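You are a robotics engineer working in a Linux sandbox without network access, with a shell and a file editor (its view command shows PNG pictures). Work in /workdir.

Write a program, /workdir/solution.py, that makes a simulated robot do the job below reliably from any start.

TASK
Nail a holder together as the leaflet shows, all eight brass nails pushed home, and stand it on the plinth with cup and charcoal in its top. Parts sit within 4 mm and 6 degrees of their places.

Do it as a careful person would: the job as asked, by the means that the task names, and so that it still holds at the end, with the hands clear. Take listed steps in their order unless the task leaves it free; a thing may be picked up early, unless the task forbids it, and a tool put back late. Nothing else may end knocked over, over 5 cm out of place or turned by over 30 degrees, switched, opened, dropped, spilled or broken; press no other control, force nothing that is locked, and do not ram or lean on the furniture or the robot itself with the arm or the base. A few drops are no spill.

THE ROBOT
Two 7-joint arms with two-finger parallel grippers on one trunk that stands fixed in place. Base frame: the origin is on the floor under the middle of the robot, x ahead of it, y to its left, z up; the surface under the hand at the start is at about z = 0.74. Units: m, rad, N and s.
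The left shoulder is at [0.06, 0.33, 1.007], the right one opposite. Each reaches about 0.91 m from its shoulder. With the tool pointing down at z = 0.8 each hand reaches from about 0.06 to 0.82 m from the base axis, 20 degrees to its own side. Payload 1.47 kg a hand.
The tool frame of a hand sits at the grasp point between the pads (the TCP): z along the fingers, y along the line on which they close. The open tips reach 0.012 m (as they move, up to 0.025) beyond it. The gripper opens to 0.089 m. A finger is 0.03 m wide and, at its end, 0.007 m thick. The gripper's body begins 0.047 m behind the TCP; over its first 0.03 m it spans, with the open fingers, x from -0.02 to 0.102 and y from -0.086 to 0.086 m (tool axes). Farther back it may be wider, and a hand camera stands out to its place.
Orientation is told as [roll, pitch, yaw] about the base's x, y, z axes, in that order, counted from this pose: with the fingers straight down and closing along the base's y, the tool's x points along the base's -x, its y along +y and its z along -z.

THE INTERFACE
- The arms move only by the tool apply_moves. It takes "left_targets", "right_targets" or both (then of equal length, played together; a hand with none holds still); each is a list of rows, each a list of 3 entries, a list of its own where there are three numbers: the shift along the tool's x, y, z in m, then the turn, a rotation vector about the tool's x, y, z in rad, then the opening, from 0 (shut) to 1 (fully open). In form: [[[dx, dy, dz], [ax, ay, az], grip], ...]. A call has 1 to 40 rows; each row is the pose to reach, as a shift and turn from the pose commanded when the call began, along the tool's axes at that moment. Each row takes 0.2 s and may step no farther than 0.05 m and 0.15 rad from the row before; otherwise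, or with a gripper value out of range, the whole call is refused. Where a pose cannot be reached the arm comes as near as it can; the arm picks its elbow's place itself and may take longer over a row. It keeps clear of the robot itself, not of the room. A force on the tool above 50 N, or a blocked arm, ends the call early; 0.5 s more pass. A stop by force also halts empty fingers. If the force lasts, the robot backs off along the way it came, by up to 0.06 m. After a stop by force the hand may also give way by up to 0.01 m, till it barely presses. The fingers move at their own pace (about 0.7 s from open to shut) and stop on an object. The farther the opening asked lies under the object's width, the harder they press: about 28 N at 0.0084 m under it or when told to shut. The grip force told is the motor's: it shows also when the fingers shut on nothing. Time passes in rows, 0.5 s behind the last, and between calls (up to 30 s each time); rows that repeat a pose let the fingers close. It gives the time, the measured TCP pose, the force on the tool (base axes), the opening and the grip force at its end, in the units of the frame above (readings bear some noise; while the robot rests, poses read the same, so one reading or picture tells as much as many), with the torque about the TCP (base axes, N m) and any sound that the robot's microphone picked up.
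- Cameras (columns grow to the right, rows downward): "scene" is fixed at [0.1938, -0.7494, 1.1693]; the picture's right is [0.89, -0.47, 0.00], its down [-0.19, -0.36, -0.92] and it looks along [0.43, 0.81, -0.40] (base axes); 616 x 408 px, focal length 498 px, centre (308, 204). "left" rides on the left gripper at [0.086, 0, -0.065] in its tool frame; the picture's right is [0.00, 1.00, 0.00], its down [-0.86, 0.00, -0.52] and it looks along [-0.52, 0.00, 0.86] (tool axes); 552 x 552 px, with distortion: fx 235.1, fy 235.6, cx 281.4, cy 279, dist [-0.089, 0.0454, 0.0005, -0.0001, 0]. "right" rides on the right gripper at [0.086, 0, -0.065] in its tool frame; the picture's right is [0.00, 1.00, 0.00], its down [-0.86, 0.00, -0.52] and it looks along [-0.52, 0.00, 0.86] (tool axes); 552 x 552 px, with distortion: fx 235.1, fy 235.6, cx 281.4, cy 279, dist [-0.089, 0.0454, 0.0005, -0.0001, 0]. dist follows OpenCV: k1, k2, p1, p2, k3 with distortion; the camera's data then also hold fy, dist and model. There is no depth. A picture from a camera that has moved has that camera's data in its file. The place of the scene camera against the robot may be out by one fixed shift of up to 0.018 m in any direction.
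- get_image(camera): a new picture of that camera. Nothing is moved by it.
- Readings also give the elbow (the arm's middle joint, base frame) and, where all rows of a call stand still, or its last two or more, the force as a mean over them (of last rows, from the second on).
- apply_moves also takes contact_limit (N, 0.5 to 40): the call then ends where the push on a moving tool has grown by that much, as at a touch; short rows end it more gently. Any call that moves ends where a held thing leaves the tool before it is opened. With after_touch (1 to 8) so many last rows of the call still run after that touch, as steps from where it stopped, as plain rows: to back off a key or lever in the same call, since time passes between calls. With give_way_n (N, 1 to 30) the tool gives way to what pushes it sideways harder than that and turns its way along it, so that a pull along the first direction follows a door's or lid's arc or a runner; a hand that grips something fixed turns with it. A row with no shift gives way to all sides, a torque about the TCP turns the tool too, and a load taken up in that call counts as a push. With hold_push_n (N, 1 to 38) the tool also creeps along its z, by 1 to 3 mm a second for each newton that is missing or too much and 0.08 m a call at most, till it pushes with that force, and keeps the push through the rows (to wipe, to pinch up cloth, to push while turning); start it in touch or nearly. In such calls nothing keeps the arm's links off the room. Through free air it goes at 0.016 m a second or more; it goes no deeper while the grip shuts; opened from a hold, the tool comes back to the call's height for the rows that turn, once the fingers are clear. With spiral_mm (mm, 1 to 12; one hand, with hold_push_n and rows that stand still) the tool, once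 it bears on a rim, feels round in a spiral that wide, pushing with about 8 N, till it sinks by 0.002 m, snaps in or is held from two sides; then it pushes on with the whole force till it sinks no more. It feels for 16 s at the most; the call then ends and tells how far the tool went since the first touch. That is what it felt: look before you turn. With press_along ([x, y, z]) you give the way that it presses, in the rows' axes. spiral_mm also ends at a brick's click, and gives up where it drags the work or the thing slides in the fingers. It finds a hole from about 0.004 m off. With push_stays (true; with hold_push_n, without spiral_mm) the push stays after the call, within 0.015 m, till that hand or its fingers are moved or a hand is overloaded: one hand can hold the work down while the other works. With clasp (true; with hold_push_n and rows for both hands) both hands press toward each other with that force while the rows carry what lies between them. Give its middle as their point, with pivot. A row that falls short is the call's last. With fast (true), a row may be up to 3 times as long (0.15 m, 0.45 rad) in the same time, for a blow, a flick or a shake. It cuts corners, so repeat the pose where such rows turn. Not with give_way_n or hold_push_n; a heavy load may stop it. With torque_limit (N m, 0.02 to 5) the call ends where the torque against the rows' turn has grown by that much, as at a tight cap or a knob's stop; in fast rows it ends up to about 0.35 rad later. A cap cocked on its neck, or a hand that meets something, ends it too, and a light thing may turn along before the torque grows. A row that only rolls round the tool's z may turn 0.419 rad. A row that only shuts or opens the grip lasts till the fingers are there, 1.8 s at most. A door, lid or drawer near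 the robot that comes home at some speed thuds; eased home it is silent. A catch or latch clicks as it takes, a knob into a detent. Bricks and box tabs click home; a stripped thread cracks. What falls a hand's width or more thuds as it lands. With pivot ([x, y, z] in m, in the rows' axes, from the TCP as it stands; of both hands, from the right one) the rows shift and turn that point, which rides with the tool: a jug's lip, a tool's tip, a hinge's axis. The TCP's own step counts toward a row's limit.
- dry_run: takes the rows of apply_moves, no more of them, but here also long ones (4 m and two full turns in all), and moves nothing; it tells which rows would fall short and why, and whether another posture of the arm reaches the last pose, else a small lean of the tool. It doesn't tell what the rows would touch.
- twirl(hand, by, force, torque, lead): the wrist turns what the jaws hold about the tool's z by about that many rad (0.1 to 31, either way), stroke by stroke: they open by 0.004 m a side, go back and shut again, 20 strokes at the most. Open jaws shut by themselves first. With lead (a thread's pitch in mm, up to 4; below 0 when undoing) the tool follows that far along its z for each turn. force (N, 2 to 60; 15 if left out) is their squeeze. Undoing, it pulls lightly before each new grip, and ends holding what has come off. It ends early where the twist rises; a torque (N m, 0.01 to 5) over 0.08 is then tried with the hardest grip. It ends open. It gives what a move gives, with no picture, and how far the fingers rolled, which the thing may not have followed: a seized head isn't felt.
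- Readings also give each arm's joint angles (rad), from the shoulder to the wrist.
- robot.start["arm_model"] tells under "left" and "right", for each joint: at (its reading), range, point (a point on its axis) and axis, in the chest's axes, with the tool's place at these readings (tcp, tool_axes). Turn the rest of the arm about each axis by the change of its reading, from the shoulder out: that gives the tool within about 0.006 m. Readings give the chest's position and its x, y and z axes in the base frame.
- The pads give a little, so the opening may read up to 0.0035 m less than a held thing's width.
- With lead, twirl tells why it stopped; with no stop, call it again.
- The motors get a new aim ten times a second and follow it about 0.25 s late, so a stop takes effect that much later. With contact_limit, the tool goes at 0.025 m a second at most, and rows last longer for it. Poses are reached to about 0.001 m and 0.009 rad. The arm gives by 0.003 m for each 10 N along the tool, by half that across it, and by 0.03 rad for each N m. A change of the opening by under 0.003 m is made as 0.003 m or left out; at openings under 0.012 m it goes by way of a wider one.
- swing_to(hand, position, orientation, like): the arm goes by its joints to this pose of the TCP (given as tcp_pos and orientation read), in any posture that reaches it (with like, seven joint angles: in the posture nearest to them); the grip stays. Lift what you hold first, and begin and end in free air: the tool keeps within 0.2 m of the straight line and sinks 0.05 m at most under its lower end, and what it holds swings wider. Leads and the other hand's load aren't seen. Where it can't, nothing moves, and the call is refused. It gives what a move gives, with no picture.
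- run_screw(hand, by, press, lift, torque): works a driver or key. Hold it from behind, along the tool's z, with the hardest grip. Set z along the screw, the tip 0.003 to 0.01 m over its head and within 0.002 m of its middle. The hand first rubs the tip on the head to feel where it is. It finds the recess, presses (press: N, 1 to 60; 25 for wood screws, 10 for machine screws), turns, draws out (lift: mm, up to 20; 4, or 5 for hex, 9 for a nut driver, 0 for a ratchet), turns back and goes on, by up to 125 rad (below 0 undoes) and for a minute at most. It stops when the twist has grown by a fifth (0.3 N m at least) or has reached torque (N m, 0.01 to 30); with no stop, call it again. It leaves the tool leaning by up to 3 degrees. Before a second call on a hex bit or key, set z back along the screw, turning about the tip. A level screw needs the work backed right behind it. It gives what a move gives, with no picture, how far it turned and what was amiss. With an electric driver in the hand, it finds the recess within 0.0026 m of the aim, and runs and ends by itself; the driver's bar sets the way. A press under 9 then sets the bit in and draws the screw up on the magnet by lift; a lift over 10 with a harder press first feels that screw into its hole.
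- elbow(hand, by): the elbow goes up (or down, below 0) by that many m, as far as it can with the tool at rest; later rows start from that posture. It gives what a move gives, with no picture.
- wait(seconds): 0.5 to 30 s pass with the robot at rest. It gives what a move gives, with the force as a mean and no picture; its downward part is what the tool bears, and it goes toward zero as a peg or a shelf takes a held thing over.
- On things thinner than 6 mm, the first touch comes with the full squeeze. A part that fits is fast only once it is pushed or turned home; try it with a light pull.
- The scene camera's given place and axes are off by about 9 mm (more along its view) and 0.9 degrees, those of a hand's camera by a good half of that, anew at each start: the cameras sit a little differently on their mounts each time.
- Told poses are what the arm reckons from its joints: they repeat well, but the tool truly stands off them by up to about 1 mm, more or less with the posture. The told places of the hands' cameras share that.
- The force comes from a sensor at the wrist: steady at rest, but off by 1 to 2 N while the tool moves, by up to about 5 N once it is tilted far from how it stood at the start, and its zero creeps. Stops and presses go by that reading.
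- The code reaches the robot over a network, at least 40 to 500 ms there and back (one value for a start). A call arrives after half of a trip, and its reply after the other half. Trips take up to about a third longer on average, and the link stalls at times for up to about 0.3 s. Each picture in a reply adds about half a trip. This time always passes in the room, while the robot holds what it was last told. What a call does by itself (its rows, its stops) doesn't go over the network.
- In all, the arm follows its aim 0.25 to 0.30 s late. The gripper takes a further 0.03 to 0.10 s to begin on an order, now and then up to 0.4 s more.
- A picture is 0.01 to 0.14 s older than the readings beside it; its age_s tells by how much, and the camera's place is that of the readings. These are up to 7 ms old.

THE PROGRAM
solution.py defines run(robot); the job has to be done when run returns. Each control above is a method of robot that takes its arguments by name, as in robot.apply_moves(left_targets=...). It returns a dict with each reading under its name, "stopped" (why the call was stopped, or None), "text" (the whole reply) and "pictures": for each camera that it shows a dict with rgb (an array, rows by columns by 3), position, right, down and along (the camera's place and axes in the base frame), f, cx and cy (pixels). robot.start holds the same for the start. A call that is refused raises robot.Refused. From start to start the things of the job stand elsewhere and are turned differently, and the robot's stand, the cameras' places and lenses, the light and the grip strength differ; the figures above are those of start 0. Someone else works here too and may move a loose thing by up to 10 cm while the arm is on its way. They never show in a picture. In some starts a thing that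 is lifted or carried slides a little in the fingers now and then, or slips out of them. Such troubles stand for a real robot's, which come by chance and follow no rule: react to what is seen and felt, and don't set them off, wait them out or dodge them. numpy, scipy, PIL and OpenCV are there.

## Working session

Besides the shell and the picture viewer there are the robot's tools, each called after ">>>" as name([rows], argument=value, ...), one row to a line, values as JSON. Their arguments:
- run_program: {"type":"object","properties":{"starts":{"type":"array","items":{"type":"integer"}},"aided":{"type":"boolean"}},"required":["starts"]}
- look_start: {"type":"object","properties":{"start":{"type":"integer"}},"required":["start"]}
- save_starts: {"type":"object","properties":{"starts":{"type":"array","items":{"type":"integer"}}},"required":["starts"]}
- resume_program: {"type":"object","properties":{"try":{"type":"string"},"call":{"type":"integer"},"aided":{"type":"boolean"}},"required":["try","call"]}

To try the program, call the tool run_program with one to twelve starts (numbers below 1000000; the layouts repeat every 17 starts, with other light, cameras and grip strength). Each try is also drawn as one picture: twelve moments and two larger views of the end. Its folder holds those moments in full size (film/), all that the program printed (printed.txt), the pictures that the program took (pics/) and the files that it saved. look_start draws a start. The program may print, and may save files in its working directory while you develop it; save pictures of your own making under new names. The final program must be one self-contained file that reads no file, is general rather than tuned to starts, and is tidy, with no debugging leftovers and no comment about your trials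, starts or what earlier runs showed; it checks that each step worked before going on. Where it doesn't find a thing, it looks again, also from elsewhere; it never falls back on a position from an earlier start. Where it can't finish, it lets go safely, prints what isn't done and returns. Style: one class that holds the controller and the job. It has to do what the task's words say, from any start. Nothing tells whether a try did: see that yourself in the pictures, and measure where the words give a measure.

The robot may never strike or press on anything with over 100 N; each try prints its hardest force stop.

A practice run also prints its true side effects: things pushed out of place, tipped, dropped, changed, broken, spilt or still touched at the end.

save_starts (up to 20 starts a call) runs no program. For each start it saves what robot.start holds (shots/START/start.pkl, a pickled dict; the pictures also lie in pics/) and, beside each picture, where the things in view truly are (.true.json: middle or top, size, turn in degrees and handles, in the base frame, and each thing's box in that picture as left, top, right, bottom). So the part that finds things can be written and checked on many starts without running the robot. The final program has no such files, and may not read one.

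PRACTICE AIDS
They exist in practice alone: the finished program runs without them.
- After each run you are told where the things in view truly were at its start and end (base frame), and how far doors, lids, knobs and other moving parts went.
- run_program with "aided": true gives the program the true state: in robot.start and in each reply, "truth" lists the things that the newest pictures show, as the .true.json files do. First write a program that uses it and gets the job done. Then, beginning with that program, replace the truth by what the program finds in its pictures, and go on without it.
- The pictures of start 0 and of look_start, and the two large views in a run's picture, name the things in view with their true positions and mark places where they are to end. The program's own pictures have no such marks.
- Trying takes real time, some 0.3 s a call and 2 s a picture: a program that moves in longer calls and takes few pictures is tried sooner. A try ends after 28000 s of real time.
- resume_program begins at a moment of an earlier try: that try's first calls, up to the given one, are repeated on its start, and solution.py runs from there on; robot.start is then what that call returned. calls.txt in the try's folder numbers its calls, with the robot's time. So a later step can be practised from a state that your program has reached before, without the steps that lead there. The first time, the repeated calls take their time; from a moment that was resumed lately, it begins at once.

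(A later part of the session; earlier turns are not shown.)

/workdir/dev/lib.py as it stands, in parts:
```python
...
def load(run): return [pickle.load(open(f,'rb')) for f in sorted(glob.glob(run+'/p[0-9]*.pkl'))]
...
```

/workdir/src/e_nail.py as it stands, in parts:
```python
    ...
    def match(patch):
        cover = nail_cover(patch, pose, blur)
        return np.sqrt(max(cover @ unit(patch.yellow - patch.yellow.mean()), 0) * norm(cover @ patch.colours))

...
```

```bash
cd /workdir && dev/G 026_start30 415 480 200 | grep -v "  press"; dev/L 026_start30 420 440 200
```

```text
#422 740s refit trough 0.61 <[469.9 -238.8 927.6] [-92.9 -0.2 -24.8]> by[1.01 0.01 -3.28] [-2.65 0.14 -0.02] 15
#430 759s refused 3 <[556.8 57.3 984.8] [-8.8 9 -40.5]> [0.58 0.88 0.08 0.65 0.05 1.78 -1.79]
#435 773s refit trough 0.47 <[581.8 145.5 894.7] [180 1.1 0.4]> by[2.08 -0.10 2.47] [0.02 1.18 -0.50] 27
#438 778s refit trough 0.42 <[581.1 146 895.3] [179.2 2.1 1.3]> by[0.16 0.65 -1.24] [0.82 0.98 -0.90] 53
#438 778s TROUBLE the trough isn't to be seen in the right hand 
#445 802s refit trough 0.40 <[459.1 -294.2 930] [-179.9 1.9 -83]> by[1.17 1.77 -0.66] [0.12 0.86 -1.62] 53
#445 802s TROUBLE the trough isn't to be seen in the right hand 
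#452 821s refit trough 0.44 <[457.3 -297.4 931.4] [-179.9 0.3 -85.2]> by[-2.19 -0.13 -1.84] [0.03 -0.79 0.59] 53
#452 821s TROUBLE the trough isn't to be seen in the right hand 
#462 845s refit trough 0.45 <[458.6 -324.3 957.4] [-179.5 3.1 -83.9]> by[-1.37 1.16 0.61] [-0.15 2.07 -0.72] 53
#462 845s aside trough right 0 290
#420 738s pic 53 r hand_over<fetch
#421 740s move r <[428 -325.5 889.1] [90.2 4.7 -24.9]> e [-0.5 0.6 -0] F [0 -1.5 -0.1] w 23.9 0 stops so far: 2, the hardest at 52 N
#422 740s pic 54 r hand_over<fetch
#422 740s refit trough 0.6109 <[469.9 -238.8 927.6] [-92.9 -0.2 -24.8]> by [1.0107 0.0189 -3.2858] [-2.6593 0.1478 -0.0219] 15
#423 743s move r <[430 -325.6 894.6] [87 4.4 -25.2]> e [-0 -0.2 0] F [0 -1.6 -0.2] w 23.9 0 stops so far: 2, the hardest at 52 N
#424 747s move r <[457 -265.9 891] [87 4.4 -25.1]> e [-0.4 0.3 -0.3] F [0 -1.6 -0.2] w 23.9 0.1 stops so far: 2, the hardest at 52 N
#425 748s move r <[457.2 -265.8 891.4] [87.3 4.4 -25.1]> e [-0.2 0.4 0.1] F [-0.1 -1.4 2.8] w 7.6 28.4 stops so far: 2, the hardest at 52 N
#426 750s move l <[453.3 -210 927.3] [90.1 -0.1 155]> e [0.1 0.2 -0.3] F [-0.1 -0.8 1.4] w 88.7 0 stops so far: 2, the hardest at 52 N
#427 752s move l <[482.7 -146.6 927.5] [90 -0.2 155]> e [-0.1 0.2 -0.2] F [-0.3 -1 1.1] w 88.7 0.1 stops so far: 2, the hardest at 52 N
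#428 754s move l <[484.9 -142.7 927.6] [90.1 -0.1 154.9]> e [-0.1 -0.4 -0.1] F [0 -0.7 1.2] w 88.7 0 stops so far: 2, the hardest at 52 N
#429 757s swing l <[447 105.5 969.1] [49.2 -6.4 158.5]> e [-0.1 0.7 -0.8] F [-0.1 -0.3 0.9] w 88.7 0 q [-0.3 0.1 0.5 2.1 0.8 1.4 -0.5] stops so far: 2, the hardest at 52 N
#430 759s swing l <[399.7 450.4 989.7] [0 0.3 -180]> e [-0.3 0.4 -0.3] F [-0.1 -0.2 0.8] w 88.7 0.1 q [-0.4 -0.4 0.1 2.4 0 1.2 -0.4] stops so far: 2, the hardest at 52 N
#430 759s refused 3 <[556.8 57.3 984.8] [-8.8 9 -40.5]> [0.5845 0.8889 0.0842 0.6509 0.0531 1.7875 -1.7952]
#431 767s swing r <[524.9 -119.7 926.4] [-50.3 -40.6 -173.5]> e [0.2 -0.1 -0.5] F [0.6 -1.7 -1.4] w 7.6 27.7 q [-0.1 0.6 0.2 1.6 0.8 1.6 0.1] stops so far: 2, the hardest at 52 N
#432 770s swing r <[556.8 57.5 984.8] [-8.6 8.9 -40.5]> e [-0 0.2 -0] F [0.6 -1.4 -1.1] w 7.6 28 q [0.6 0.9 0.1 0.7 0 1.8 -1.8] stops so far: 2, the hardest at 52 N
#432 770s swing r <[556.8 57.5 984.8] [-8.6 8.9 -40.5]> e [-0 0.2 -0] F [0.6 -1.4 -1.1] w 7.6 28 q [0.6 0.9 0.1 0.7 0 1.8 -1.8] stops so far: 2, the hardest at 52 N
#433 772s swing r <[583.1 108.1 940.4] [-0.1 -0.1 -4.8]> e [0.3 0.8 0.5] F [-0.1 -1.2 -1.2] w 7.6 28.2 q [0.6 0.9 0.1 0.9 -0.1 1.4 -2.3] stops so far: 2, the hardest at 52 N
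#434 773s move r <[583.4 107.7 925.2] [-0.1 -0.1 -4.9]> e [0.6 0.4 0.3] F [0.1 -1.4 -0.8] w 7.6 28.1 stops so far: 2, the hardest at 52 N
#435 773s pic 55 r place<persist
#435 773s refit trough 0.4752 <[581.8 145.5 894.7] [180 1.1 0.4]> by [2.0885 -0.1046 2.4724] [0.0263 1.1879 -0.5064] 27
#436 773s pic 56 r inspect<place
#437 778s swing l <[453 193.9 1082.4] [35.1 -8.6 -97.6]> e [-0.6 -0.1 0.5] F [0 -0.2 0.8] w 88.7 0.1 q [0.1 -0.7 0.2 2.5 0.2 0.6 1.6] stops so far: 2, the hardest at 52 N
#438 778s pic 57 l look<inspect
#438 778s refit trough 0.4241 <[581.1 146 895.3] [179.2 2.1 1.3]> by [0.1613 0.6584 -1.2424] [0.8294 0.9831 -0.9059] 53
#438 778s TROUBLE the trough isn't to be seen in the right hand 
#438 778s === STATE 438 trouble
#439 789s move r <[583.2 68.7 963.6] [-0.1 -0 -4.9]> e [0.4 0.3 -0.2] F [-0.1 -1.1 -1.2] w 7.6 28 stops so far: 2, the hardest at 52 N
#440 791s swing l <[420.4 300 959.9] [0.1 -0.1 -135.1]> e [0.4 0 -0.1] F [0 -0.4 1] w 88.7 0.1 q [0.1 -0.4 -0 2.4 -0 1.1 0.9] stops so far: 2, the hardest at 52 N
```

```bash
cd /workdir && cat src/d_view.py; cat dev/ov.py; python3 dev/ov.py 026_start30 2 600 54:trough 55:trough 57:trough 59:trough
```

```text
# Pictures. A view holds a picture, its lens, the poses of tool and camera, and the solids of the other hand.

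def project(view, points, camera=None):
    camera = view.camera if camera is None else camera
    local = (points - camera[:3, 3]) @ camera[:3, :3]
    depth = np.maximum(local[..., 2], 1e-4)
    x, y = np.clip(local[..., 0] / depth, -3, 3), np.clip(local[..., 1] / depth, -3, 3)
    k1, k2, p1, p2, k3 = view.dist
    r = np.minimum(x * x + y * y, view.widest)
    gain = 1 + r * (k1 + r * (k2 + r * k3))
    bent = np.stack([x * gain + 2 * p1 * x * y + p2 * (r + 2 * x * x), y * gain + p1 * (r + 2 * y * y) + 2 * p2 * x * y], -1)
    return bent * view.focal + view.centre


def sample(image, pixels):
    flat = pixels.reshape(len(pixels), -1, 2).astype(np.float32)
    return cv2.remap(image, flat, None, cv2.INTER_LINEAR).reshape(pixels.shape[:-1] + image.shape[2:])


def free_of_hand(view, margin):
    """The pixels that the hand itself doesn't cover."""
    free = np.zeros(view.rgb.shape[:2], np.float32)
    free[4:-4, 4:-4] = 1
    grid = np.stack(np.meshgrid(np.arange(0, free.shape[1], 4), np.arange(0, free.shape[0], 4)), -1) + 1.5
    eye = view.camera[:3, 3]
    covered = hidden(eye, eye + 0.3 * rays_of(view, grid), solids_at(hand_shape(view.width, margin), view.tool))
    covered = cv2.resize(covered.reshape(grid.shape[:2]).astype(np.float32), free.shape[::-1])
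    return free * (covered < 0.3)


def rays_of(view, pixels):
    lens = np.array([[view.focal[0], 0, view.centre[0]], [0, view.focal[1], view.centre[1]], [0, 0, 1]])
    flat = cv2.undistortPointsIter(np.reshape(pixels, (-1, 1, 2)).astype(float), lens, view.dist, None, None, (3, 20, 1e-4))
    return unit(np.c_[flat[:, 0], np.ones(len(flat))] @ view.camera[:3, :3].T)


def in_sight(view, points, solids=()):
    if not len(points):
        return np.zeros(0, bool)
    seen = sample(view.free, project(view, points)) > 0.99
    seen[seen] = ~hidden(view.camera[:3, 3], points[seen], list(solids) + view.partner)
    return seen


def visible_edges(view, samples, pose, solids):
    points = carry(pose, samples.points)
    facing = dot(samples.faces @ pose[:3, :3].T, unit(view.camera[:3, 3] - points)[:, None])
    index = np.flatnonzero(facing.max(1) > 0.12)
    return index[in_sight(view, points[index], solids)]


def find_edges(view, points, along, reach):
    """For points on model edges: the nearby picture edge, the measure across it, and its strength from 0 to 1.

    The unit of length is a pixel or, close by, 0.6 mm.
    """
    pixels = project(view, points)
    scale = np.maximum(0.6 * MM * view.focal[0] / norm(points - view.camera[:3, 3]), 1)[:, None]
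    tangent = unit(project(view, points + along * MM) - pixels) * scale
    across = tangent[:, ::-1] * [1, -1]
    steps = np.arange(-reach - 1, reach + 1.1, 0.5)
    line = pixels[:, None] + steps[:, None] * across[:, None]
    profile = sum(sample(view.tone, line + k * tangent[:, None]) for k in (-1.5, -0.5, 0.5, 1.5)) / 4
    slope = norm(profile[:, 2:] - profile[:, :-2])
    before, here, after, steps = slope[:, :-2], slope[:, 1:-1], slope[:, 2:], steps[2:-2]
    merit = np.sqrt(here) * (here >= before) * (here > after) * np.exp(-(steps / reach) ** 2)
    rows, best = np.arange(len(pixels)), merit.argmax(1)
    before, here, after = before[rows, best], here[rows, best], after[rows, best]
    offset = steps[best] + np.clip(0.25 * (after - before) / np.maximum(2 * here - before - after, 1e-6), -0.25, 0.25)
    strength = np.clip((here - 0.015) / 0.06, 0, 1) * (merit[rows, best] > 0)
    return pixels + offset[:, None] * across, across / scale ** 2, strength


def solve(misfit, weights, spread, tolerance, start):
    """Robust least squares for small changes that are expected within their spread."""
    change = start.copy()
    base = misfit(change)
    slopes = np.stack([(misfit(change + step) - base) / 1e-5 for step in 1e-5 * np.eye(len(change))], 1)
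    prior = np.diag(1 / np.square(spread))
    for _ in range(6):
        trust = weights / (1 + ((base + slopes @ (change - start)) / tolerance) ** 2) ** 2
        change = start - np.linalg.solve(slopes.T @ (slopes * trust[:, None]) + prior, slopes.T @ (base * trust) + prior @ start)
    return change


def nudge(change):
    return shift(*change[:3]) @ turn(*change[3:6])


def nudged(pose, change, frame=None):
    """A pose shifted along a frame's axes and turned about them; without one, the base axes at the pose's own origin."""
    frame = shift(*pose[:3, 3]) if frame is None else frame
    return frame @ nudge(change) @ inverse(frame) @ pose


def told_camera(picture):
    told = np.eye(4)
    told[:3, :3] = Rotation.from_matrix(np.transpose([picture["right"], picture["down"], picture["along"]])).as_matrix()
    return placed(told, picture["position"])


def make_view(picture, mount, correction, width, margin):
    rgb = np.asarray(picture["rgb"], np.float32)
    told = told_camera(picture)
    view = SimpleNamespace(rgb=rgb, tone=cv2.GaussianBlur(np.sqrt(rgb + 8) / 5, (0, 0), 0.6), width=width, partner=[],
                           told=told, camera=told @ correction, tool=told @ inverse(mount),
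                           dist=np.array(picture.get("dist", np.zeros(5)), float),
                           focal=np.array([picture["f"], picture.get("fy", picture["f"])]),
                           centre=np.array([picture["cx"], picture["cy"]]) - 0.5)
    view.widest = 1.3 * np.sum((view.centre / view.focal) ** 2)
    view.free = free_of_hand(view, margin)
    return view


def fit_pose(views, shape, pose, spread, around=(), reaches=(5, 3, 2, 1.5), frame=None, calibrate=False):
    """Lays a shape's edges on those in the views.

    The spread says how far the pose may move and turn in the frame. Gives the pose, the share
    of the edges that agree, and (when calibrating) what is to be added to the cameras' poses.
    """
    samples = edge_samples(shape, 2 * MM)
    spread = np.maximum(np.r_[spread, [5 * MM] * 3 + [0.01] * 3] if calibrate else spread, 1e-7) * 0.3
    change, agreement = np.zeros(len(spread)), 0.0

    def camera(view, c):
        return view.camera @ nudge(c[6:]) if calibrate else view.camera

    def misfit(c):
        points = carry(nudged(pose, c, frame), samples.points)
        return np.concatenate([dot(project(v, points[i], camera(v, c)) - at, across) for v, i, at, across, _ in found])

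    for reach in reaches:
        now, found = nudged(pose, change, frame), []
        for view in views:
            trial = SimpleNamespace(**{**vars(view), "camera": camera(view, change)})
            index = visible_edges(trial, samples, now, solids_at(shape, now) + list(around))
            if len(index):
                found.append((view, index) + find_edges(trial, carry(now, samples.points[index]),
                                                        samples.along[index] @ now[:3, :3].T, reach))
        if sum(len(f[1]) for f in found) < 20:
            return pose, 0.0, np.eye(4)
        strength = np.concatenate([f[4] for f in found])
        change = solve(misfit, strength, spread, 0.6 * reach, change)
        agreement = np.mean(strength * np.exp(-misfit(change) ** 2))
    return nudged(pose, change, frame), agreement, nudge(change[6:]) if calibrate else np.eye(4)


def ground_grid(low, high, cell):
    return np.stack(np.meshgrid(np.arange(low[0], high[0], cell), np.arange(low[1], high[1], cell)), -1)


def at_height(grid, z):
    return np.concatenate([grid, np.full(grid.shape[:-1] + (1,), z)], -1)


def grain_at(views, grid, z):
    """How the pictures' edges run on a level plane: doubled directions, at most 1 long."""
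    total, count = np.zeros(grid.shape, np.float32), np.zeros(grid.shape[:2], np.float32)
    for view in views:
        pixels = project(view, at_height(grid, z))
        plan = cv2.GaussianBlur(sample(view.tone, pixels), (0, 0), 0.7)
        gx, gy = cv2.Sobel(plan, -1, 1, 0) / 8, cv2.Sobel(plan, -1, 0, 1) / 8
        xx, yy, xy = dot(gx, gx), dot(gy, gy), dot(gx, gy)
        weight = cv2.erode(sample(view.free, pixels), np.ones((5, 5))) / (1 + (norm(at_height(grid, z) - view.camera[:3, 3]) / 0.4) ** 4)
        total += np.dstack([xx - yy, 2 * xy]) * (weight / (xx + yy + 0.002))[..., None]
        count += weight
    return total / (count[..., None] + 0.05)


def search(views, shape, rest, low, high, yaws, count, cell=2.5 * MM):
    """The likeliest poses of a shape that lies as in rest, anywhere between two corners and at any of the yaws."""
    lying = moved(shape, rest)
    samples = edge_samples(lying, 2 * cell)
    upper = (samples.faces[:, :, 2].max(1) > 0.45) & ~hidden(np.array([0, 0, 50.0]), samples.points, lying.solids)
    points, along = samples.points[upper], samples.along[upper]
    size = int(norm(points[:, :2]).max() / cell) + 2
    grid = ground_grid(np.asarray(low[:2]) - size * cell, np.asarray(high[:2]) + size * cell, cell)
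    levels = np.round(points[:, 2] / (1.6 * cell))
    grain = {level: grain_at(views, grid, points[levels == level, 2].mean()).transpose(2, 0, 1).copy() for level in set(levels)}
    rows, columns = grid.shape[0] - 2 * size, grid.shape[1] - 2 * size
    scores = np.zeros((len(yaws), rows, columns), np.float32)
    for score, yaw in zip(scores, yaws):
        cells = np.round(carry(turn(z=yaw), points)[:, :2] / cell).astype(int) + size
        for (i, j), level, angle in zip(cells, levels, 2 * (np.arctan2(along[:, 1], along[:, 0]) + yaw)):
            window = grain[level][:, j:j + rows, i:i + columns]
            score -= cv2.addWeighted(window[0], np.cos(angle), window[1], np.sin(angle), 0)
    poses = []
    for _ in range(count):
        k, j, i = np.unravel_index(scores.argmax(), scores.shape)
        poses.append((scores[k, j, i] / len(points), shift(*grid[j + size, i + size]) @ turn(z=yaws[k]) @ rest))
        scores[abs(wrap(yaws - yaws[k])) < 0.5, max(j - 6, 0):j + 7, max(i - 6, 0):i + 7] = -np.inf
    return poses


def jig_in(view, guess, far, yaws):
    """The jig's pose as one view shows it, and how well it agrees."""
    found = [hit for up in np.arange(-18, 19, 6) * MM
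             for hit in search([view], JIG, shift(z=guess[2, 3] + up), guess[:3, 3] - far, guess[:3, 3] + far,
                               heading(guess) + yaws, 1, 3 * MM)]
    fits = [fit_pose([view], JIG, pose, [0.02] * 3 + [0.03] * 3, reaches=(7, 5, 4, 3, 2, 1.5))[:2]
            for _, pose in sorted(found, key=lambda hit: -hit[0])[:3]]
    return max(fits, key=lambda fit: fit[1])


def calibrated(views, jig):
    """From one hand's views at several yaws: the jig's pose, their agreement, and how the camera sits off its told pose."""
    fits = [(view,) + jig_in(view, jig, 0.036, np.arange(-2, 3) * DEG) for view in views]
    fits = [(view.told, inverse(view.camera) @ pose) for view, pose, agreement in fits if agreement > 0.8 * max(f[2] for f in fits)]
    corners = JIG.corners[::8]

    def misfit(c):
        return np.ravel([carry(told @ nudge(c[6:]) @ seen, corners) - carry(nudged(jig, c), corners) for told, seen in fits]) / MM

    change = np.zeros(12)
    for tolerance in (20, 2):
        change = solve(misfit, 0.1, np.r_[0.02, 0.02, 1e-6, 1e-6, 1e-6, 0.03, [8 * MM] * 3, [0.01] * 3], tolerance, change)
    for view in views:
        view.camera = view.told @ nudge(change[6:])
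    jig, agreement, more = fit_pose(views, JIG, nudged(jig, change), [0.01, 0.01, 0, 0, 0, 0.02], calibrate=True)
    return jig, agreement, nudge(change[6:]) @ more
exec(open('/workdir/dev/lib.py').read())
# ov.py run cols size idx[:name,name][@u,v,h] ...   overlays what the program believed
def shape_of(n):
    k=KINDS.get(n.rstrip(' 0123456789')); return k.shape if k else {'jig':JIG}.get(n)
run=sorted(glob.glob('/workdir/runs/'+sys.argv[1]))[-1]; ims=[]; lab=[]
for a in sys.argv[4:]:
    win=None
    if '@' in a: a,w=a.split('@'); win=w
    i,_,names=a.partition(':'); p=pickle.load(open('%s/p%03d.pkl'%(run,int(i)),'rb')); v=view_of(p)
    T=dict(p['things']); T.update({l[0]:p['aim'][h]@l[1] for h,l in p['load'].items() if l})
    items=[(shape_of(n),q) for n,q in T.items() if names and any(n.startswith(x) for x in names.split(',')) and shape_of(n)]
    if win and win[0] in 'lr':
        c=carry(p['aim'][LEFT if win[0]=='l' else RIGHT],[0,0,0.028]); win=[*project(v,c),float(win[1:])*MM/norm(c-v.camera[:3,3])*v.focal[0]]
    elif win: win=list(map(float,win.split(',')))
    ims.append(overlay(v,items,int(sys.argv[3]),window=win,gamma=float(os.environ.get('G',0.8)))); lab.append(i+' '+p['cam'][0]+' '+p['name'])
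sheet(ims,int(sys.argv[2]),labels=lab)
```

View /workdir/tmp/m.png

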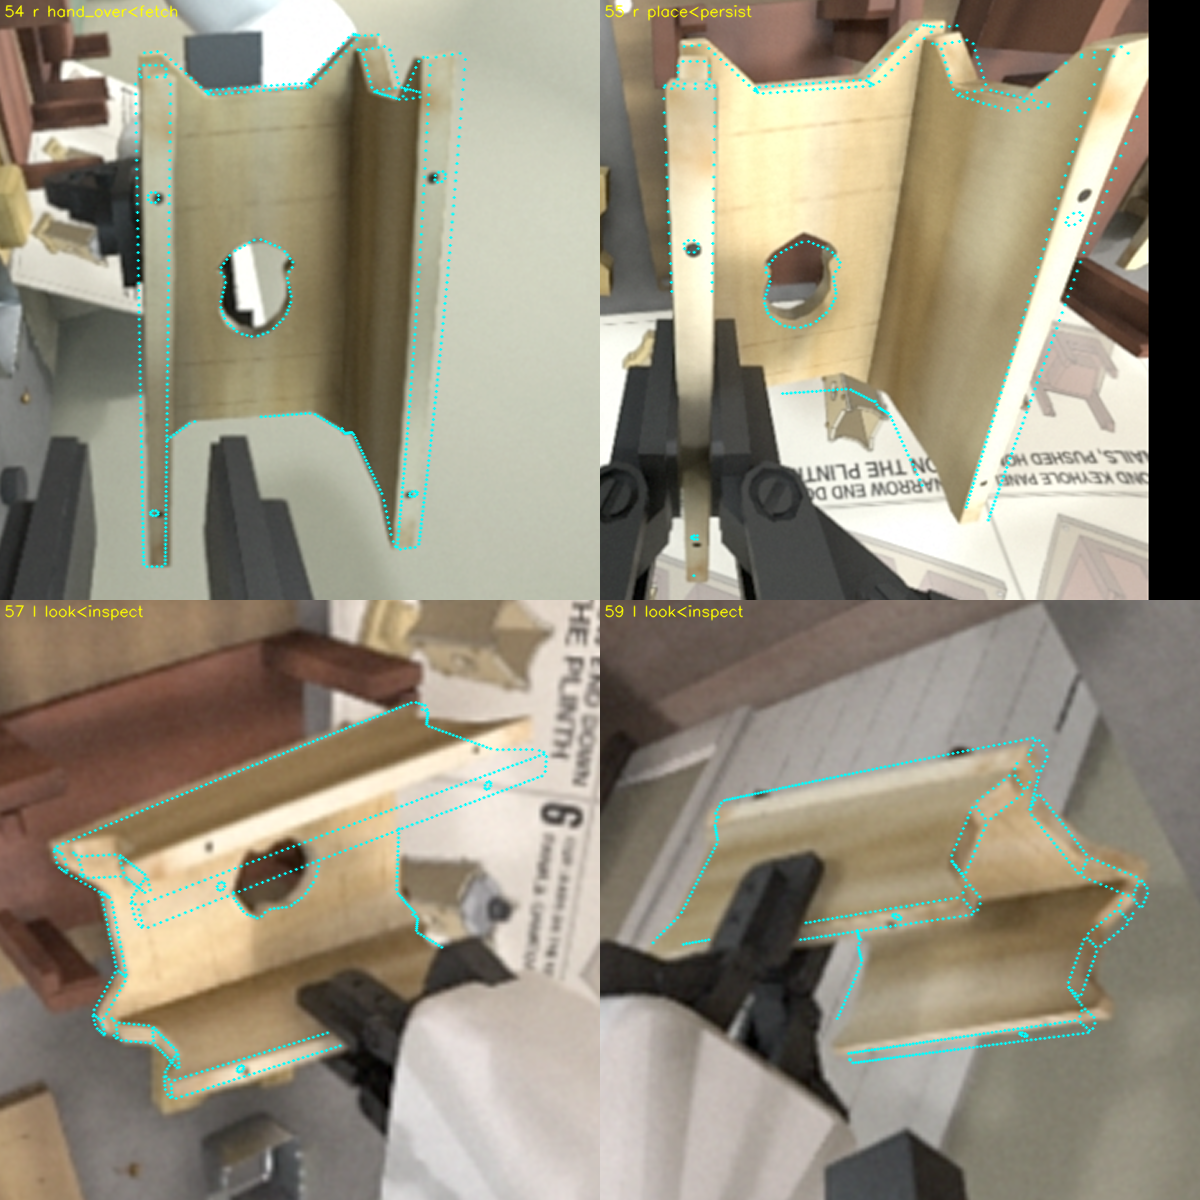

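```bash
cd /workdir && cat dev/tr.py; python3 dev/tr.py 026_start30 panel 50 51 52 53 54 55 56 57 58 59 60 61 62 63 | cut -c1-260
```

```text
import pickle,sys
run=sys.argv[1]; key=sys.argv[2]
for i in sys.argv[3:]:
    p=pickle.load(open('/workdir/runs/%s/p%03d.pkl'%(run,int(i)),'rb'))
    print(i,[{k:v for k,v in t.items() if k not in('box','name','handles')} for t in p['truth'] or [] if key in t['name']])
50 [{'centre': [0.583, 0.333, 0.802], 'size': [0.152, 0.066, 0.008], 'yaw': -175.0, 'tilt': 90, 'foot_top_z': [0.769, 0.835]}, {'centre': [0.583, 0.258, 0.802], 'size': [0.152, 0.066, 0.008], 'yaw': 176.0, 'tilt': 90, 'foot_top_z': [0.769, 0.835]}, {'centre': 
51 [{'centre': [0.583, 0.333, 0.802], 'size': [0.152, 0.066, 0.008], 'yaw': -175.0, 'tilt': 90, 'foot_top_z': [0.769, 0.835]}, {'centre': [0.583, 0.258, 0.802], 'size': [0.152, 0.066, 0.008], 'yaw': 176.0, 'tilt': 90, 'foot_top_z': [0.769, 0.835]}, {'centre': 
52 [{'centre': [0.583, 0.332, 0.892], 'size': [0.152, 0.066, 0.008], 'yaw': -175.0, 'tilt': 91, 'foot_top_z': [0.858, 0.925]}, {'centre': [0.583, 0.259, 0.892], 'size': [0.152, 0.066, 0.008], 'yaw': 175.0, 'tilt': 89, 'foot_top_z': [0.859, 0.925]}, {'centre': 
53 [{'centre': [0.467, -0.242, 0.891], 'size': [0.152, 0.066, 0.008], 'yaw': 155.0, 'tilt': 175, 'foot_top_z': [0.881, 0.901]}, {'centre': [0.467, -0.242, 0.964], 'size': [0.152, 0.066, 0.008], 'yaw': 155.0, 'tilt': 175, 'foot_top_z': [0.954, 0.975]}, {'centre
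54 [{'centre': [0.467, -0.242, 0.891], 'size': [0.152, 0.066, 0.008], 'yaw': 155.0, 'tilt': 175, 'foot_top_z': [0.881, 0.901]}, {'centre': [0.467, -0.242, 0.964], 'size': [0.152, 0.066, 0.008], 'yaw': 155.0, 'tilt': 175, 'foot_top_z': [0.954, 0.975]}, {'centre
55 [{'centre': [0.583, 0.108, 0.899], 'size': [0.152, 0.066, 0.008], 'yaw': 175.0, 'tilt': 90, 'foot_top_z': [0.866, 0.932]}, {'centre': [0.583, 0.188, 0.888], 'size': [0.152, 0.066, 0.008], 'yaw': -175.0, 'tilt': 81, 'foot_top_z': [0.852, 0.923]}, {'centre': 
56 [{'centre': [0.582, 0.108, 0.898], 'size': [0.152, 0.066, 0.008], 'yaw': 175.0, 'tilt': 90, 'foot_top_z': [0.865, 0.932]}, {'centre': [0.583, 0.188, 0.887], 'size': [0.152, 0.066, 0.008], 'yaw': -175.0, 'tilt': 81, 'foot_top_z': [0.852, 0.922]}, {'centre': 
57 [{'centre': [0.582, 0.108, 0.898], 'size': [0.152, 0.066, 0.008], 'yaw': 175.0, 'tilt': 90, 'foot_top_z': [0.865, 0.932]}, {'centre': [0.582, 0.188, 0.887], 'size': [0.152, 0.066, 0.008], 'yaw': -175.0, 'tilt': 81, 'foot_top_z': [0.851, 0.922]}, {'centre': 
58 [{'centre': [0.42, -0.3, 0.934], 'size': [0.152, 0.066, 0.008], 'yaw': 90.0, 'tilt': 90, 'foot_top_z': [0.9, 0.967]}, {'centre': [0.5, -0.292, 0.92], 'size': [0.152, 0.066, 0.008], 'yaw': 100.0, 'tilt': 80, 'foot_top_z': [0.885, 0.956]}, {'centre': [0.59, 0
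59 [{'centre': [0.42, -0.3, 0.933], 'size': [0.152, 0.066, 0.008], 'yaw': 90.0, 'tilt': 90, 'foot_top_z': [0.9, 0.966]}, {'centre': [0.5, -0.292, 0.92], 'size': [0.152, 0.066, 0.008], 'yaw': 100.0, 'tilt': 80, 'foot_top_z': [0.885, 0.955]}, {'centre': [0.59, 0
60 [{'centre': [0.42, -0.299, 0.933], 'size': [0.152, 0.066, 0.008], 'yaw': 90.0, 'tilt': 90, 'foot_top_z': [0.9, 0.966]}, {'centre': [0.5, -0.292, 0.92], 'size': [0.152, 0.066, 0.008], 'yaw': 100.0, 'tilt': 80, 'foot_top_z': [0.884, 0.955]}, {'centre': [0.59,
61 [{'centre': [0.42, -0.3, 0.933], 'size': [0.152, 0.066, 0.008], 'yaw': 90.0, 'tilt': 90, 'foot_top_z': [0.9, 0.967]}, {'centre': [0.5, -0.292, 0.92], 'size': [0.152, 0.066, 0.008], 'yaw': 100.0, 'tilt': 79, 'foot_top_z': [0.884, 0.955]}, {'centre': [0.59, 0
62 [{'centre': [0.42, -0.327, 0.962], 'size': [0.152, 0.066, 0.008], 'yaw': 90.0, 'tilt': 90, 'foot_top_z': [0.929, 0.995]}, {'centre': [0.5, -0.32, 0.948], 'size': [0.152, 0.066, 0.008], 'yaw': 100.0, 'tilt': 79, 'foot_top_z': [0.912, 0.983]}, {'centre': [0.5
63 [{'centre': [0.42, -0.328, 0.962], 'size': [0.152, 0.066, 0.008], 'yaw': 90.0, 'tilt': 90, 'foot_top_z': [0.929, 0.995]}, {'centre': [0.5, -0.32, 0.948], 'size': [0.152, 0.066, 0.008], 'yaw': 100.0, 'tilt': 79, 'foot_top_z': [0.912, 0.983]}, {'centre': [0.5
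```

```bash
cd /workdir && for r in runs/02[0-6]_*; do if grep -q "fetch trough" $r/log.txt; then echo == $r; grep -h "trough" $r/log.txt | grep -v STATE | sed 's/\([0-9]\.[0-9][0-9]\)[0-9]*/\1/g' | cut -c1-150; fi; done | head -120
```

```text
== runs/020_start0
#214 514s fetch trough left 0.02 right 0.01 <[582.6 6.2 830.2] [-0 -0 175.3]>
#218 523s refit trough 0.78 <[582.7 194.1 802.1] [-0.1 0.2 -0.1]> by [0.16 0.98 -0.13] [0.02 0.06 -0.06] 12
#223 535s refit trough 0.69 <[582.8 194.3 891.6] [-0 0 -0]> by [0.14 0.04 -0.16] [-0.12 0.07 -0.20] 18
#232 564s refit trough 0.56 <[443.6 -68.3 937.5] [-91.7 0.3 0]> by [0.31 -0.20 -3.46] [-1.86 -0.14 -0.19] 17
#242 588s refit trough 0.73 <[582.9 43.8 897.3] [-179.8 0.6 -0.3]> by [0.69 0.21 0.64] [-0.07 -0.73 0.23] 9
#249 604s sits trough 0.81 <[0.8 0.3 1.2] [0.3 -0.7 -0.2]>
== runs/020_start2
#345 973s fetch trough left 0.04 right 0.07 <[532.2 58 830.2] [-0 -0 175.2]>
#349 981s refit trough 0.71 <[532.8 245.6 802.2] [0.3 0.1 -0.3]> by [0.08 -0.06 -0.61] [-0.06 -0.02 -0.00] 10
#354 992s refit trough 0.74 <[532.5 245.8 891.9] [0.2 0.1 -0.3]> by [-0.14 0.29 0.04] [-0.07 -0.01 0.11] 12
#363 1030s refit trough 0.58 <[506.9 -68.7 978.7] [-91.5 59.7 0.6]> by [0.97 1.62 -2.80] [-2.15 0.05 0.26] 16
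#373 1052s refit trough 0.75 <[532.8 96 898.1] [179.7 0.6 -0.4]> by [0.71 0.12 -1.00] [-0.27 -0.50 0.40] 8
#380 1067s sits trough 0.77 <[0.4 0.2 1.1] [0.1 -0.7 -0.1]>
== runs/020_start4
#217 482s fetch trough left 0.03 right 0.02 <[483.1 -16.8 830.2] [-0 -0 -175.2]>
#222 493s refit trough 0.77 <[483.2 95.1 802.2] [-0.1 0.2 -0.1]> by [0.26 -0.46 -0.01] [-0.14 0.08 0.00] 7
#227 504s refit trough 0.77 <[482.9 96.3 891.5] [-0 0.2 -0.3]> by [-0.22 -0.36 0.03] [-0.04 -0.06 -0.06] 21
#237 548s refit trough 0.60 <[423.3 -68.7 998.8] [92.5 -0.1 179.8]> by [-0.33 -0.64 -2.62] [2.33 0.10 -0.00] 15
#247 569s refit trough 0.69 <[483.6 -55 896.7] [-179.9 0.3 0.1]> by [0.44 0.26 0.44] [0.07 -0.32 -0.07] 11
#254 584s sits trough 0.81 <[-0.6 0.4 2] [0.4 -0.4 0.2]>
== runs/020_start5
#395 898s fetch trough left 0.05 right 0.02 <[483.7 7.8 830.2] [0 0 -4.4]>
#399 907s refit trough 0.75 <[483.4 196.3 802.1] [0.1 0.2 0]> by [0.90 0.77 0.17] [0.09 0.08 -0.40] 8
#404 918s refit trough 0.70 <[482.7 196.7 891.3] [-0.2 0.1 0.5]> by [-0.60 -0.29 0.51] [-0.16 0.09 -0.55] 23
#416 969s refit trough 0.58 <[458.7 -64.8 976.7] [-88.1 60 1.7]> by [2.57 1.17 -6.65] [0.34 0.45 0.49] 16
#428 997s refit trough 0.73 <[483.1 45.3 901.5] [179.9 0.3 0.5]> by [0.06 -0.01 -4.86] [0.09 0.16 -0.13] 17
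#435 1014s sits trough 0.77 <[-0.3 0 1.4] [0.2 0.4 0.3]>
== runs/020_start6
#236 546s fetch trough left 0.35 right 0.02 <[433 32.9 830.2] [0 -0 -175.3]>
#240 557s refit trough 0.79 <[433.8 145.6 801.4] [0.1 0.1 0.2]> by [1.05 0.54 -0.45] [-0.02 -0.05 0.18] 6
#245 567s refit trough 0.67 <[434.9 146 891.3] [0.3 -0.4 -0.1]> by [-0.90 -0.13 0.20] [-0.06 -0.52 0.27] 12
#256 614s refit trough 0.62 <[353.9 -83.3 1054.7] [63.9 27.6 166.4]> by [0.32 0.48 -3.30] [-2.19 0.60 -0.38] 20
#266 637s refit trough 0.67 <[433.8 -4.1 897.5] [-180 0.3 0.2]> by [0.59 -0.33 -0.12] [-0.00 -0.45 -0.49] 12
#273 652s sits trough 0.81 <[0.4 -0.3 1.1] [0.5 -0.5 0.4]>
== runs/020_start8
#376 846s fetch trough left 0.02 right 0.47 <[583.1 107.6 830.2] [0 0 -4.5]>
#380 853s refit trough 0.69 <[583.3 295.9 802.4] [0.1 0.4 0.1]> by [0.22 0.67 -0.62] [-0.03 -0.03 0.10] 11
#385 864s refit trough 0.72 <[582.8 296 892] [0.1 0.1 0.2]> by [0.17 -0.26 0.26] [-0.00 0.31 -0.31] 9
#395 894s refit trough 0.62 <[408.2 -67.6 920] [-89.6 -60 -2.3]> by [-0.03 1.76 -4.16] [-1.58 -1.33 0.71] 14
#406 921s refit trough 0.65 <[581 146 900.8] [179.5 0.4 0.5]> by [2.14 0.05 -2.88] [0.44 0.49 -0.30] 13
#413 936s sits trough 0.78 <[1.1 0.4 1.6] [0.1 0.4 0.2]>
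== runs/024_start18
#317 657s fetch trough left 0.0 g1 right 0.1 g56
#321 664s refit trough 0.73 <[583.3 244.9 801.7] [-0 0.1 -0.1]> by [0.09 0.14 -0.04] [0.09 0.02 -0.35] 9
#326 674s refit trough 0.62 <[583.2 245.2 892.1] [0.1 -0.3 -0]> by [0.38 0.00 0.13] [-0.01 0.45 -0.08] 14
#336 699s refit trough 0.65 <[524.7 413.2 983.9] [-90.7 -29.6 0.2]> by [0.18 1.43 -6.06] [-0.72 -0.19 -0.08] 13
#348 729s refit trough 0.74 <[583.8 94.6 903.2] [179.9 0.9 -0.1]> by [0.22 -0.00 -4.95] [0.29 1.13 0.19] 22
#353 738s refit trough 0.69 <[583.3 95.1 902] [177.9 0.5 -0.8]> by [0.03 0.70 -0.03] [1.86 -0.70 0.60] 16
#363 761s sits trough 0.74 <[0.9 -0.9 1.9] [0.1 0.7 0.1]>
== runs/024_start24
#224 522s fetch trough left 0.0 g1 right 0.0 g15
#228 532s refit trough 0.77 <[483.1 94.9 802] [-0.4 -0.1 -0.3]> by [-0.38 -0.27 0.08] [-0.03 -0.00 -0.44] 7
#233 544s refit trough 0.77 <[483.1 94.7 891.5] [-0.2 -0.3 -0.2]> by [-0.11 0.01 0.10] [0.24 0.15 0.01] 27
#242 564s refit trough 0.58 <[459.8 -209 968.3] [91.5 59.6 179.9]> by [1.23 -0.63 -2.59] [1.40 -0.12 -0.24] 16
#252 586s refit trough 0.68 <[485.5 -54.9 896.8] [-179.9 0.7 0.1]> by [1.87 0.29 0.26] [0.08 -0.68 -0.17] 15
#259 603s sits trough 0.78 <[0.4 -0.5 1.1] [0 -0.5 0.3]>
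== runs/024_start27
#249 589s fetch trough left 0.0 g1 right 0.0 g15
#253 600s refit trough 0.78 <[582.9 94.3 802] [0 0.1 -0.3]> by [0.91 -0.82 0.00] [-0.00 -0.00 -0.24] 6
#258 611s refit trough 0.73 <[582.5 94.1 891.5] [0 0.1 -0.2]> by [-0.23 -0.24 0.71] [0.00 0.02 -0.26] 11
#269 640s refit trough 0.55 <[379.4 -413.3 908.8] [90.3 59.4 153.1]> by [-0.27 0.62 -4.62] [1.95 0.81 -0.44] 20
#280 666s refit trough 0.66 <[583.3 -54.8 897.1] [-180 0.2 0.7]> by [0.33 -0.11 0.55] [0.15 -0.16 -0.90] 12
#287 682s sits trough 0.71 <[0.9 0.4 1.2] [0.1 -0.8 0.8]>
== runs/024_start30
#228 464s fetch trough left 0.0 g1 right 0.5 g56
#232 471s refit trough 0.74 <[583.4 295.2 801.7] [0.5 0.1 -0.1]> by [-0.22 -0.30 -1.11] [-0.01 -0.21 -0.16] 9
#237 481s refit trough 0.73 <[584.1 295 891.5] [0.5 0 0.1]> by [0.44 0.43 0.15] [-0.06 0.20 -0.06] 14
#246 499s refit trough 0.61 <[470.4 -237.9 927.3] [-92.2 0.1 -24.4]> by [0.75 -0.10 -4.87] [-2.27 0.40 0.17] 15
#259 528s refit trough 0.67 <[581.6 145.4 898.9] [179.9 0.2 1]> by [2.10 0.15 -0.78] [0.24 0.47 -0.91] 12
#263 534s refit trough 0.68 <[581.5 145.9 898.9] [177.4 0 0.7]> by [0.00 0.82 -1.18] [2.31 -0.44 0.23] 27
#272 555s sits trough 0.71 <[0.4 -0.7 1.4] [-0.3 0.4 0.1]>
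== runs/026_start18
#331 688s fetch trough left 0.0 g1 right 0.1 g56
#335 695s refit trough 0.74 <[583.4 245.2 801.9] [-0.1 0 -0.1]> by [0.18 0.60 -0.23] [-0.05 -0.07 -0.28] 8
#340 706s refit trough 0.61 <[582.5 245.5 892.1] [-0.1 -0.3 0.1]> by [-0.09 -0.10 0.17] [-0.03 0.45 -0.35] 15
#348 730s refit trough 0.64 <[525.2 413.4 984.5] [-90.3 -29.2 0.1]> by [0.81 1.19 -5.96] [-0.47 -0.06 -0.09] 13
#361 759s refit trough 0.69 <[583.3 94.9 902.4] [180 0.5 -0.4]> by [0.29 0.00 -4.86] [0.08 0.91 0.21] 19
#366 768s refit trough 0.66 <[583.2 95.8 901.5] [177.4 0 -1]> by [0.08 0.98 0.11] [2.54 -0.77 0.58] 38
#376 793s sits trough 0.73 <[0.7 -1 2.1] [-0.1 0.8 0.1]>
== runs/026_start24
#301 663s fetch trough left 0.0 g1 right 0.0 g15
#305 673s refit trough 0.76 <[482.7 95.4 801.8] [-0 -0.1 0]> by [-0.33 -0.23 -0.03] [0.08 -0.09 -0.04] 7
#310 684s refit trough 0.78 <[483.4 95.2 891.6] [-0.1 -1.7 0]> by [1.11 0.25 -0.26] [-0.01 1.53 -0.05] 11
#320 706s refit trough 0.58 <[469.2 -195.8 909.7] [90.6 59.1 153.4]> by [0.11 -0.44 -3.08] [1.81 -0.08 -0.30] 16
#333 737s refit trough 0.57 <[485.8 -54.3 897.1] [180 1.9 -0.1]> by [2.37 0.12 -0.45] [-0.05 -1.90 0.01] 27
#337 745s refit trough 0.58 <[484.8 -54.8 895.8] [-178.7 0.1 0.8]> by [-0.83 0.53 1.51] [1.18 1.90 -0.82] 16
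#346 768s sits trough 0.8 <[0.1 0.7 0.9] [0.3 0.1 0.4]>
== runs/026_start27
#364 771s fetch trough left 0.0 g1 right 0.0 g15
#367 782s refit trough 0.78 <[582.2 94.8 802] [-0.2 -0 -0.3]> by [0.09 0.39 0.03] [0.08 0.04 -0.28] 6
#372 793s refit trough 0.73 <[582.1 95 891.5] [-0.1 0.2 0]> by [0.05 -0.10 0.10] [0.15 -0.21 -0.34] 9
#381 816s refit trough 0.55 <[373.7 -412.6 889.4] [27.4 89.1 91.6]> by [0.69 0.59 -4.26] [0.72 0.84 -0.21] 18
#391 839s refit trough 0.53 <[582.9 -54.6 896.2] [180 0.3 1.2]> by [0.46 0.16 0.65] [-0.03 -0.06 -1.38] 21
#398 856s sits trough 0.74 <[1.5 -0.2 1.4] [0.1 -0.7 0.1]>
== runs/026_start30
#405 703s fetch trough left 0.0 g1 right 0.5 g56
#408 710s refit trough 0.75 <[582.9 295.5 801.9] [0.1 0.1 -0]> by [0.23 0.41 -0.96] [0.11 -0.07 0.15] 8
#413 720s refit trough 0.75 <[583 295.1 891.7] [-0.3 0.1 -0.1]> by [0.01 0.25 -0.18] [-0.14 0.13 0.20] 12
#422 740s refit trough 0.61 <[469.9 -238.8 927.6] [-92.9 -0.2 -24.8]> by [1.01 0.01 -3.28] [-2.65 0.14 -0.02] 15
#435 773s refit trough 0.47 <[581.8 145.5 894.7] [180 1.1 0.4]> by [2.08 -0.10 2.47] [0.02 1.18 -0.50] 27
#438 778s refit trough 0.42 <[581.1 146 895.3] [179.2 2.1 1.3]> by [0.16 0.65 -1.24] [0.82 0.98 -0.90] 53
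#438 778s TROUBLE the trough isn't to be seen in the right hand 
#445 802s refit trough 0.40 <[459.1 -294.2 930] [-179.9 1.9 -83]> by [1.17 1.77 -0.66] [0.12 0.86 -1.62] 53
#445 802s TROUBLE the trough isn't to be seen in the right hand 
#452 821s refit trough 0.44 <[457.3 -297.4 931.4] [-179.9 0.3 -85.2]> by [-2.19 -0.13 -1.84] [0.03 -0.79 0.59] 53
#452 821s TROUBLE the trough isn't to be seen in the right hand 
#462 845s refit trough 0.45 <[458.6 -324.3 957.4] [-179.5 3.1 -83.9]> by [-1.37 1.16 0.61] [-0.15 2.07 -0.72] 53
#462 845s aside trough right 0 290
#481 887s found trough 0.69 <[461.6 -249.3 780.4] [-179.9 -2.6 -84.8]> [0.24 0 0 0 0 0 0 0.7 0.7 0.7 0.7 0.7 0.7 0.7 0.7 0.69 0.69 0.69 0.25 0.25 0.1 
#481 887s fetch trough left 1.4 g57 left 0.0 g57
#484 922s refit trough 0.74 <[462.1 -249.3 780.4] [-179.9 -2.7 -84.5]> by [0.49 -0.03 -0.03] [-0.13 0.01 0.29] 8
#492 937s refit trough 0.66 <[583 144.4 894.7] [179.6 0.3 -0.2]> by [-0.30 0.39 2.84] [-0.23 -0.31 0.26] 12
#495 943s refit trough 0.68 <[582.7 144.7 894.7] [178.2 -0 -0.8]> by [-0.24 0.05 -0.56] [-1.28 0.54 0.60] 11
#503 959s sits trough 0.76 <[0.4 -0.6 1.3] [0.1 0.1 -0.3]>
```

```bash
cd /workdir && cat > dev/sag.py <<'EOF'
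import pickle,sys,glob,re
for run in sys.argv[1:]:
    clock={}
    for l in open('/workdir/runs/%s/log.txt'%run):
        m=re.match(r'#(\d+) (\d+)s\s+\. pic (\d+)',l)
        if m: clock[int(m[3])]=int(m[2])
    print('==',run)
    for f in sorted(glob.glob('/workdir/runs/%s/p[0-9]*.pkl'%run)):
        p=pickle.load(open(f,'rb')); i=int(f[-7:-4])
        L=[h[0] for h,l in p['load'].items() if l and l[0]=='trough']
        if L:
            print(i,clock.get(i),L,p['name'][:12],[(t['tilt'],t['centre'][2]) for t in p['truth'] or [] if 'panel' in t['name'] and t['centre'][2]>0.8 and 'tilt' in t])
EOF
python3 dev/sag.py 024_start18 024_start24 024_start27 024_start30 026_start18 026_start24 026_start27 026_start30
```

```text
== 024_start18
65 674 ['l'] hand_over<fe [(91, 0.892), (89, 0.892), (4, 0.924)]
66 696 ['l'] hand_over<fe [(155, 0.951), (145, 1.014), (92, 0.983)]
67 699 ['l'] hand_over<fe [(155, 0.951), (145, 1.014), (92, 0.983)]
68 729 ['r'] place<persis [(90, 0.903), (89, 0.901), (176, 0.87)]
69 729 ['r'] inspect<plac [(90, 0.903), (89, 0.9), (176, 0.869)]
70 738 ['r'] look<inspect [(90, 0.903), (88, 0.9), (176, 0.869)]
== 024_start24
43 544 ['l'] hand_over<fe [(91, 0.891), (90, 0.891), (4, 0.923)]
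44 561 ['l'] hand_over<fe [(55, 0.987), (64, 0.95), (87, 0.968)]
45 564 ['l'] hand_over<fe [(55, 0.987), (64, 0.949), (87, 0.968)]
46 586 ['r'] place<persis [(91, 0.896), (90, 0.898), (176, 0.865)]
== 024_start27
45 611 ['l'] hand_over<fe [(91, 0.891), (89, 0.891), (4, 0.923)]
46 637 ['l'] hand_over<fe [(55, 0.928), (64, 0.891), (87, 0.909)]
47 640 ['l'] hand_over<fe [(55, 0.928), (64, 0.891), (87, 0.909)]
48 666 ['r'] place<persis [(92, 0.895), (90, 0.898), (176, 0.865)]
== 024_start30
43 481 ['l'] hand_over<fe [(91, 0.892), (89, 0.892), (4, 0.924)]
44 497 ['l'] hand_over<fe [(175, 0.89), (175, 0.964), (90, 0.927)]
45 499 ['l'] hand_over<fe [(175, 0.89), (175, 0.964), (90, 0.927)]
46 528 ['r'] place<persis [(90, 0.901), (88, 0.897), (176, 0.867)]
47 528 ['r'] inspect<plac [(90, 0.901), (88, 0.897), (176, 0.867)]
48 534 ['r'] look<inspect [(90, 0.901), (88, 0.897), (176, 0.867)]
== 026_start18
57 706 ['l'] hand_over<fe [(91, 0.892), (90, 0.892), (4, 0.924)]
58 729 ['l'] hand_over<fe [(155, 0.951), (146, 1.015), (92, 0.983)]
59 730 ['l'] hand_over<fe [(155, 0.951), (146, 1.015), (92, 0.983)]
60 759 ['r'] place<persis [(90, 0.903), (88, 0.9), (176, 0.869)]
61 759 ['r'] inspect<plac [(90, 0.903), (88, 0.9), (176, 0.869)]
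62 768 ['r'] look<inspect [(90, 0.903), (88, 0.899), (176, 0.869)]
== 026_start24
46 684 ['l'] hand_over<fe [(91, 0.891), (89, 0.891), (5, 0.923)]
47 704 ['l'] hand_over<fe [(55, 0.928), (64, 0.891), (86, 0.91)]
48 706 ['l'] hand_over<fe [(55, 0.928), (64, 0.891), (86, 0.91)]
49 737 ['r'] place<persis [(95, 0.892), (90, 0.899), (174, 0.864)]
50 737 ['r'] inspect<plac [(95, 0.892), (90, 0.899), (173, 0.864)]
51 745 ['r'] look<inspect [(95, 0.892), (90, 0.899), (173, 0.863)]
== 026_start27
49 793 ['l'] hand_over<fe [(91, 0.891), (90, 0.891), (4, 0.923)]
50 813 ['l'] hand_over<fe [(85, 0.89), (94, 0.89), (86, 0.89)]
51 816 ['l'] hand_over<fe [(85, 0.89), (94, 0.89), (86, 0.89)]
52 839 ['r'] place<persis [(94, 0.894), (90, 0.9), (174, 0.865)]
== 026_start30
52 720 ['l'] hand_over<fe [(91, 0.892), (89, 0.892), (4, 0.924)]
53 738 ['l'] hand_over<fe [(175, 0.891), (175, 0.964), (90, 0.927)]
54 740 ['l'] hand_over<fe [(175, 0.891), (175, 0.964), (90, 0.927)]
55 773 ['r'] place<persis [(90, 0.899), (81, 0.888), (171, 0.861)]
56 773 ['r'] inspect<plac [(90, 0.898), (81, 0.887), (171, 0.86)]
57 778 ['r'] look<inspect [(90, 0.898), (81, 0.887), (171, 0.86)]
58 795 ['r'] inspect<reco [(90, 0.934), (80, 0.92), (169, 0.895)]
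59 802 ['r'] look<inspect [(90, 0.933), (80, 0.92), (170, 0.895)]
60 814 ['r'] inspect<reco [(90, 0.933), (80, 0.92), (169, 0.894)]
61 821 ['r'] look<inspect [(90, 0.933), (79, 0.92), (169, 0.895)]
62 838 ['r'] inspect<reco [(90, 0.962), (79, 0.948), (169, 0.923)]
63 845 ['r'] look<inspect [(90, 0.962), (79, 0.948), (169, 0.923)]
70 937 ['l'] place<persis [(90, 0.898), (85, 0.891), (174, 0.862)]
71 937 ['l'] inspect<plac [(90, 0.898), (85, 0.891), (174, 0.862)]
72 943 ['l'] look<inspect [(90, 0.898), (85, 0.891), (174, 0.862)]
```

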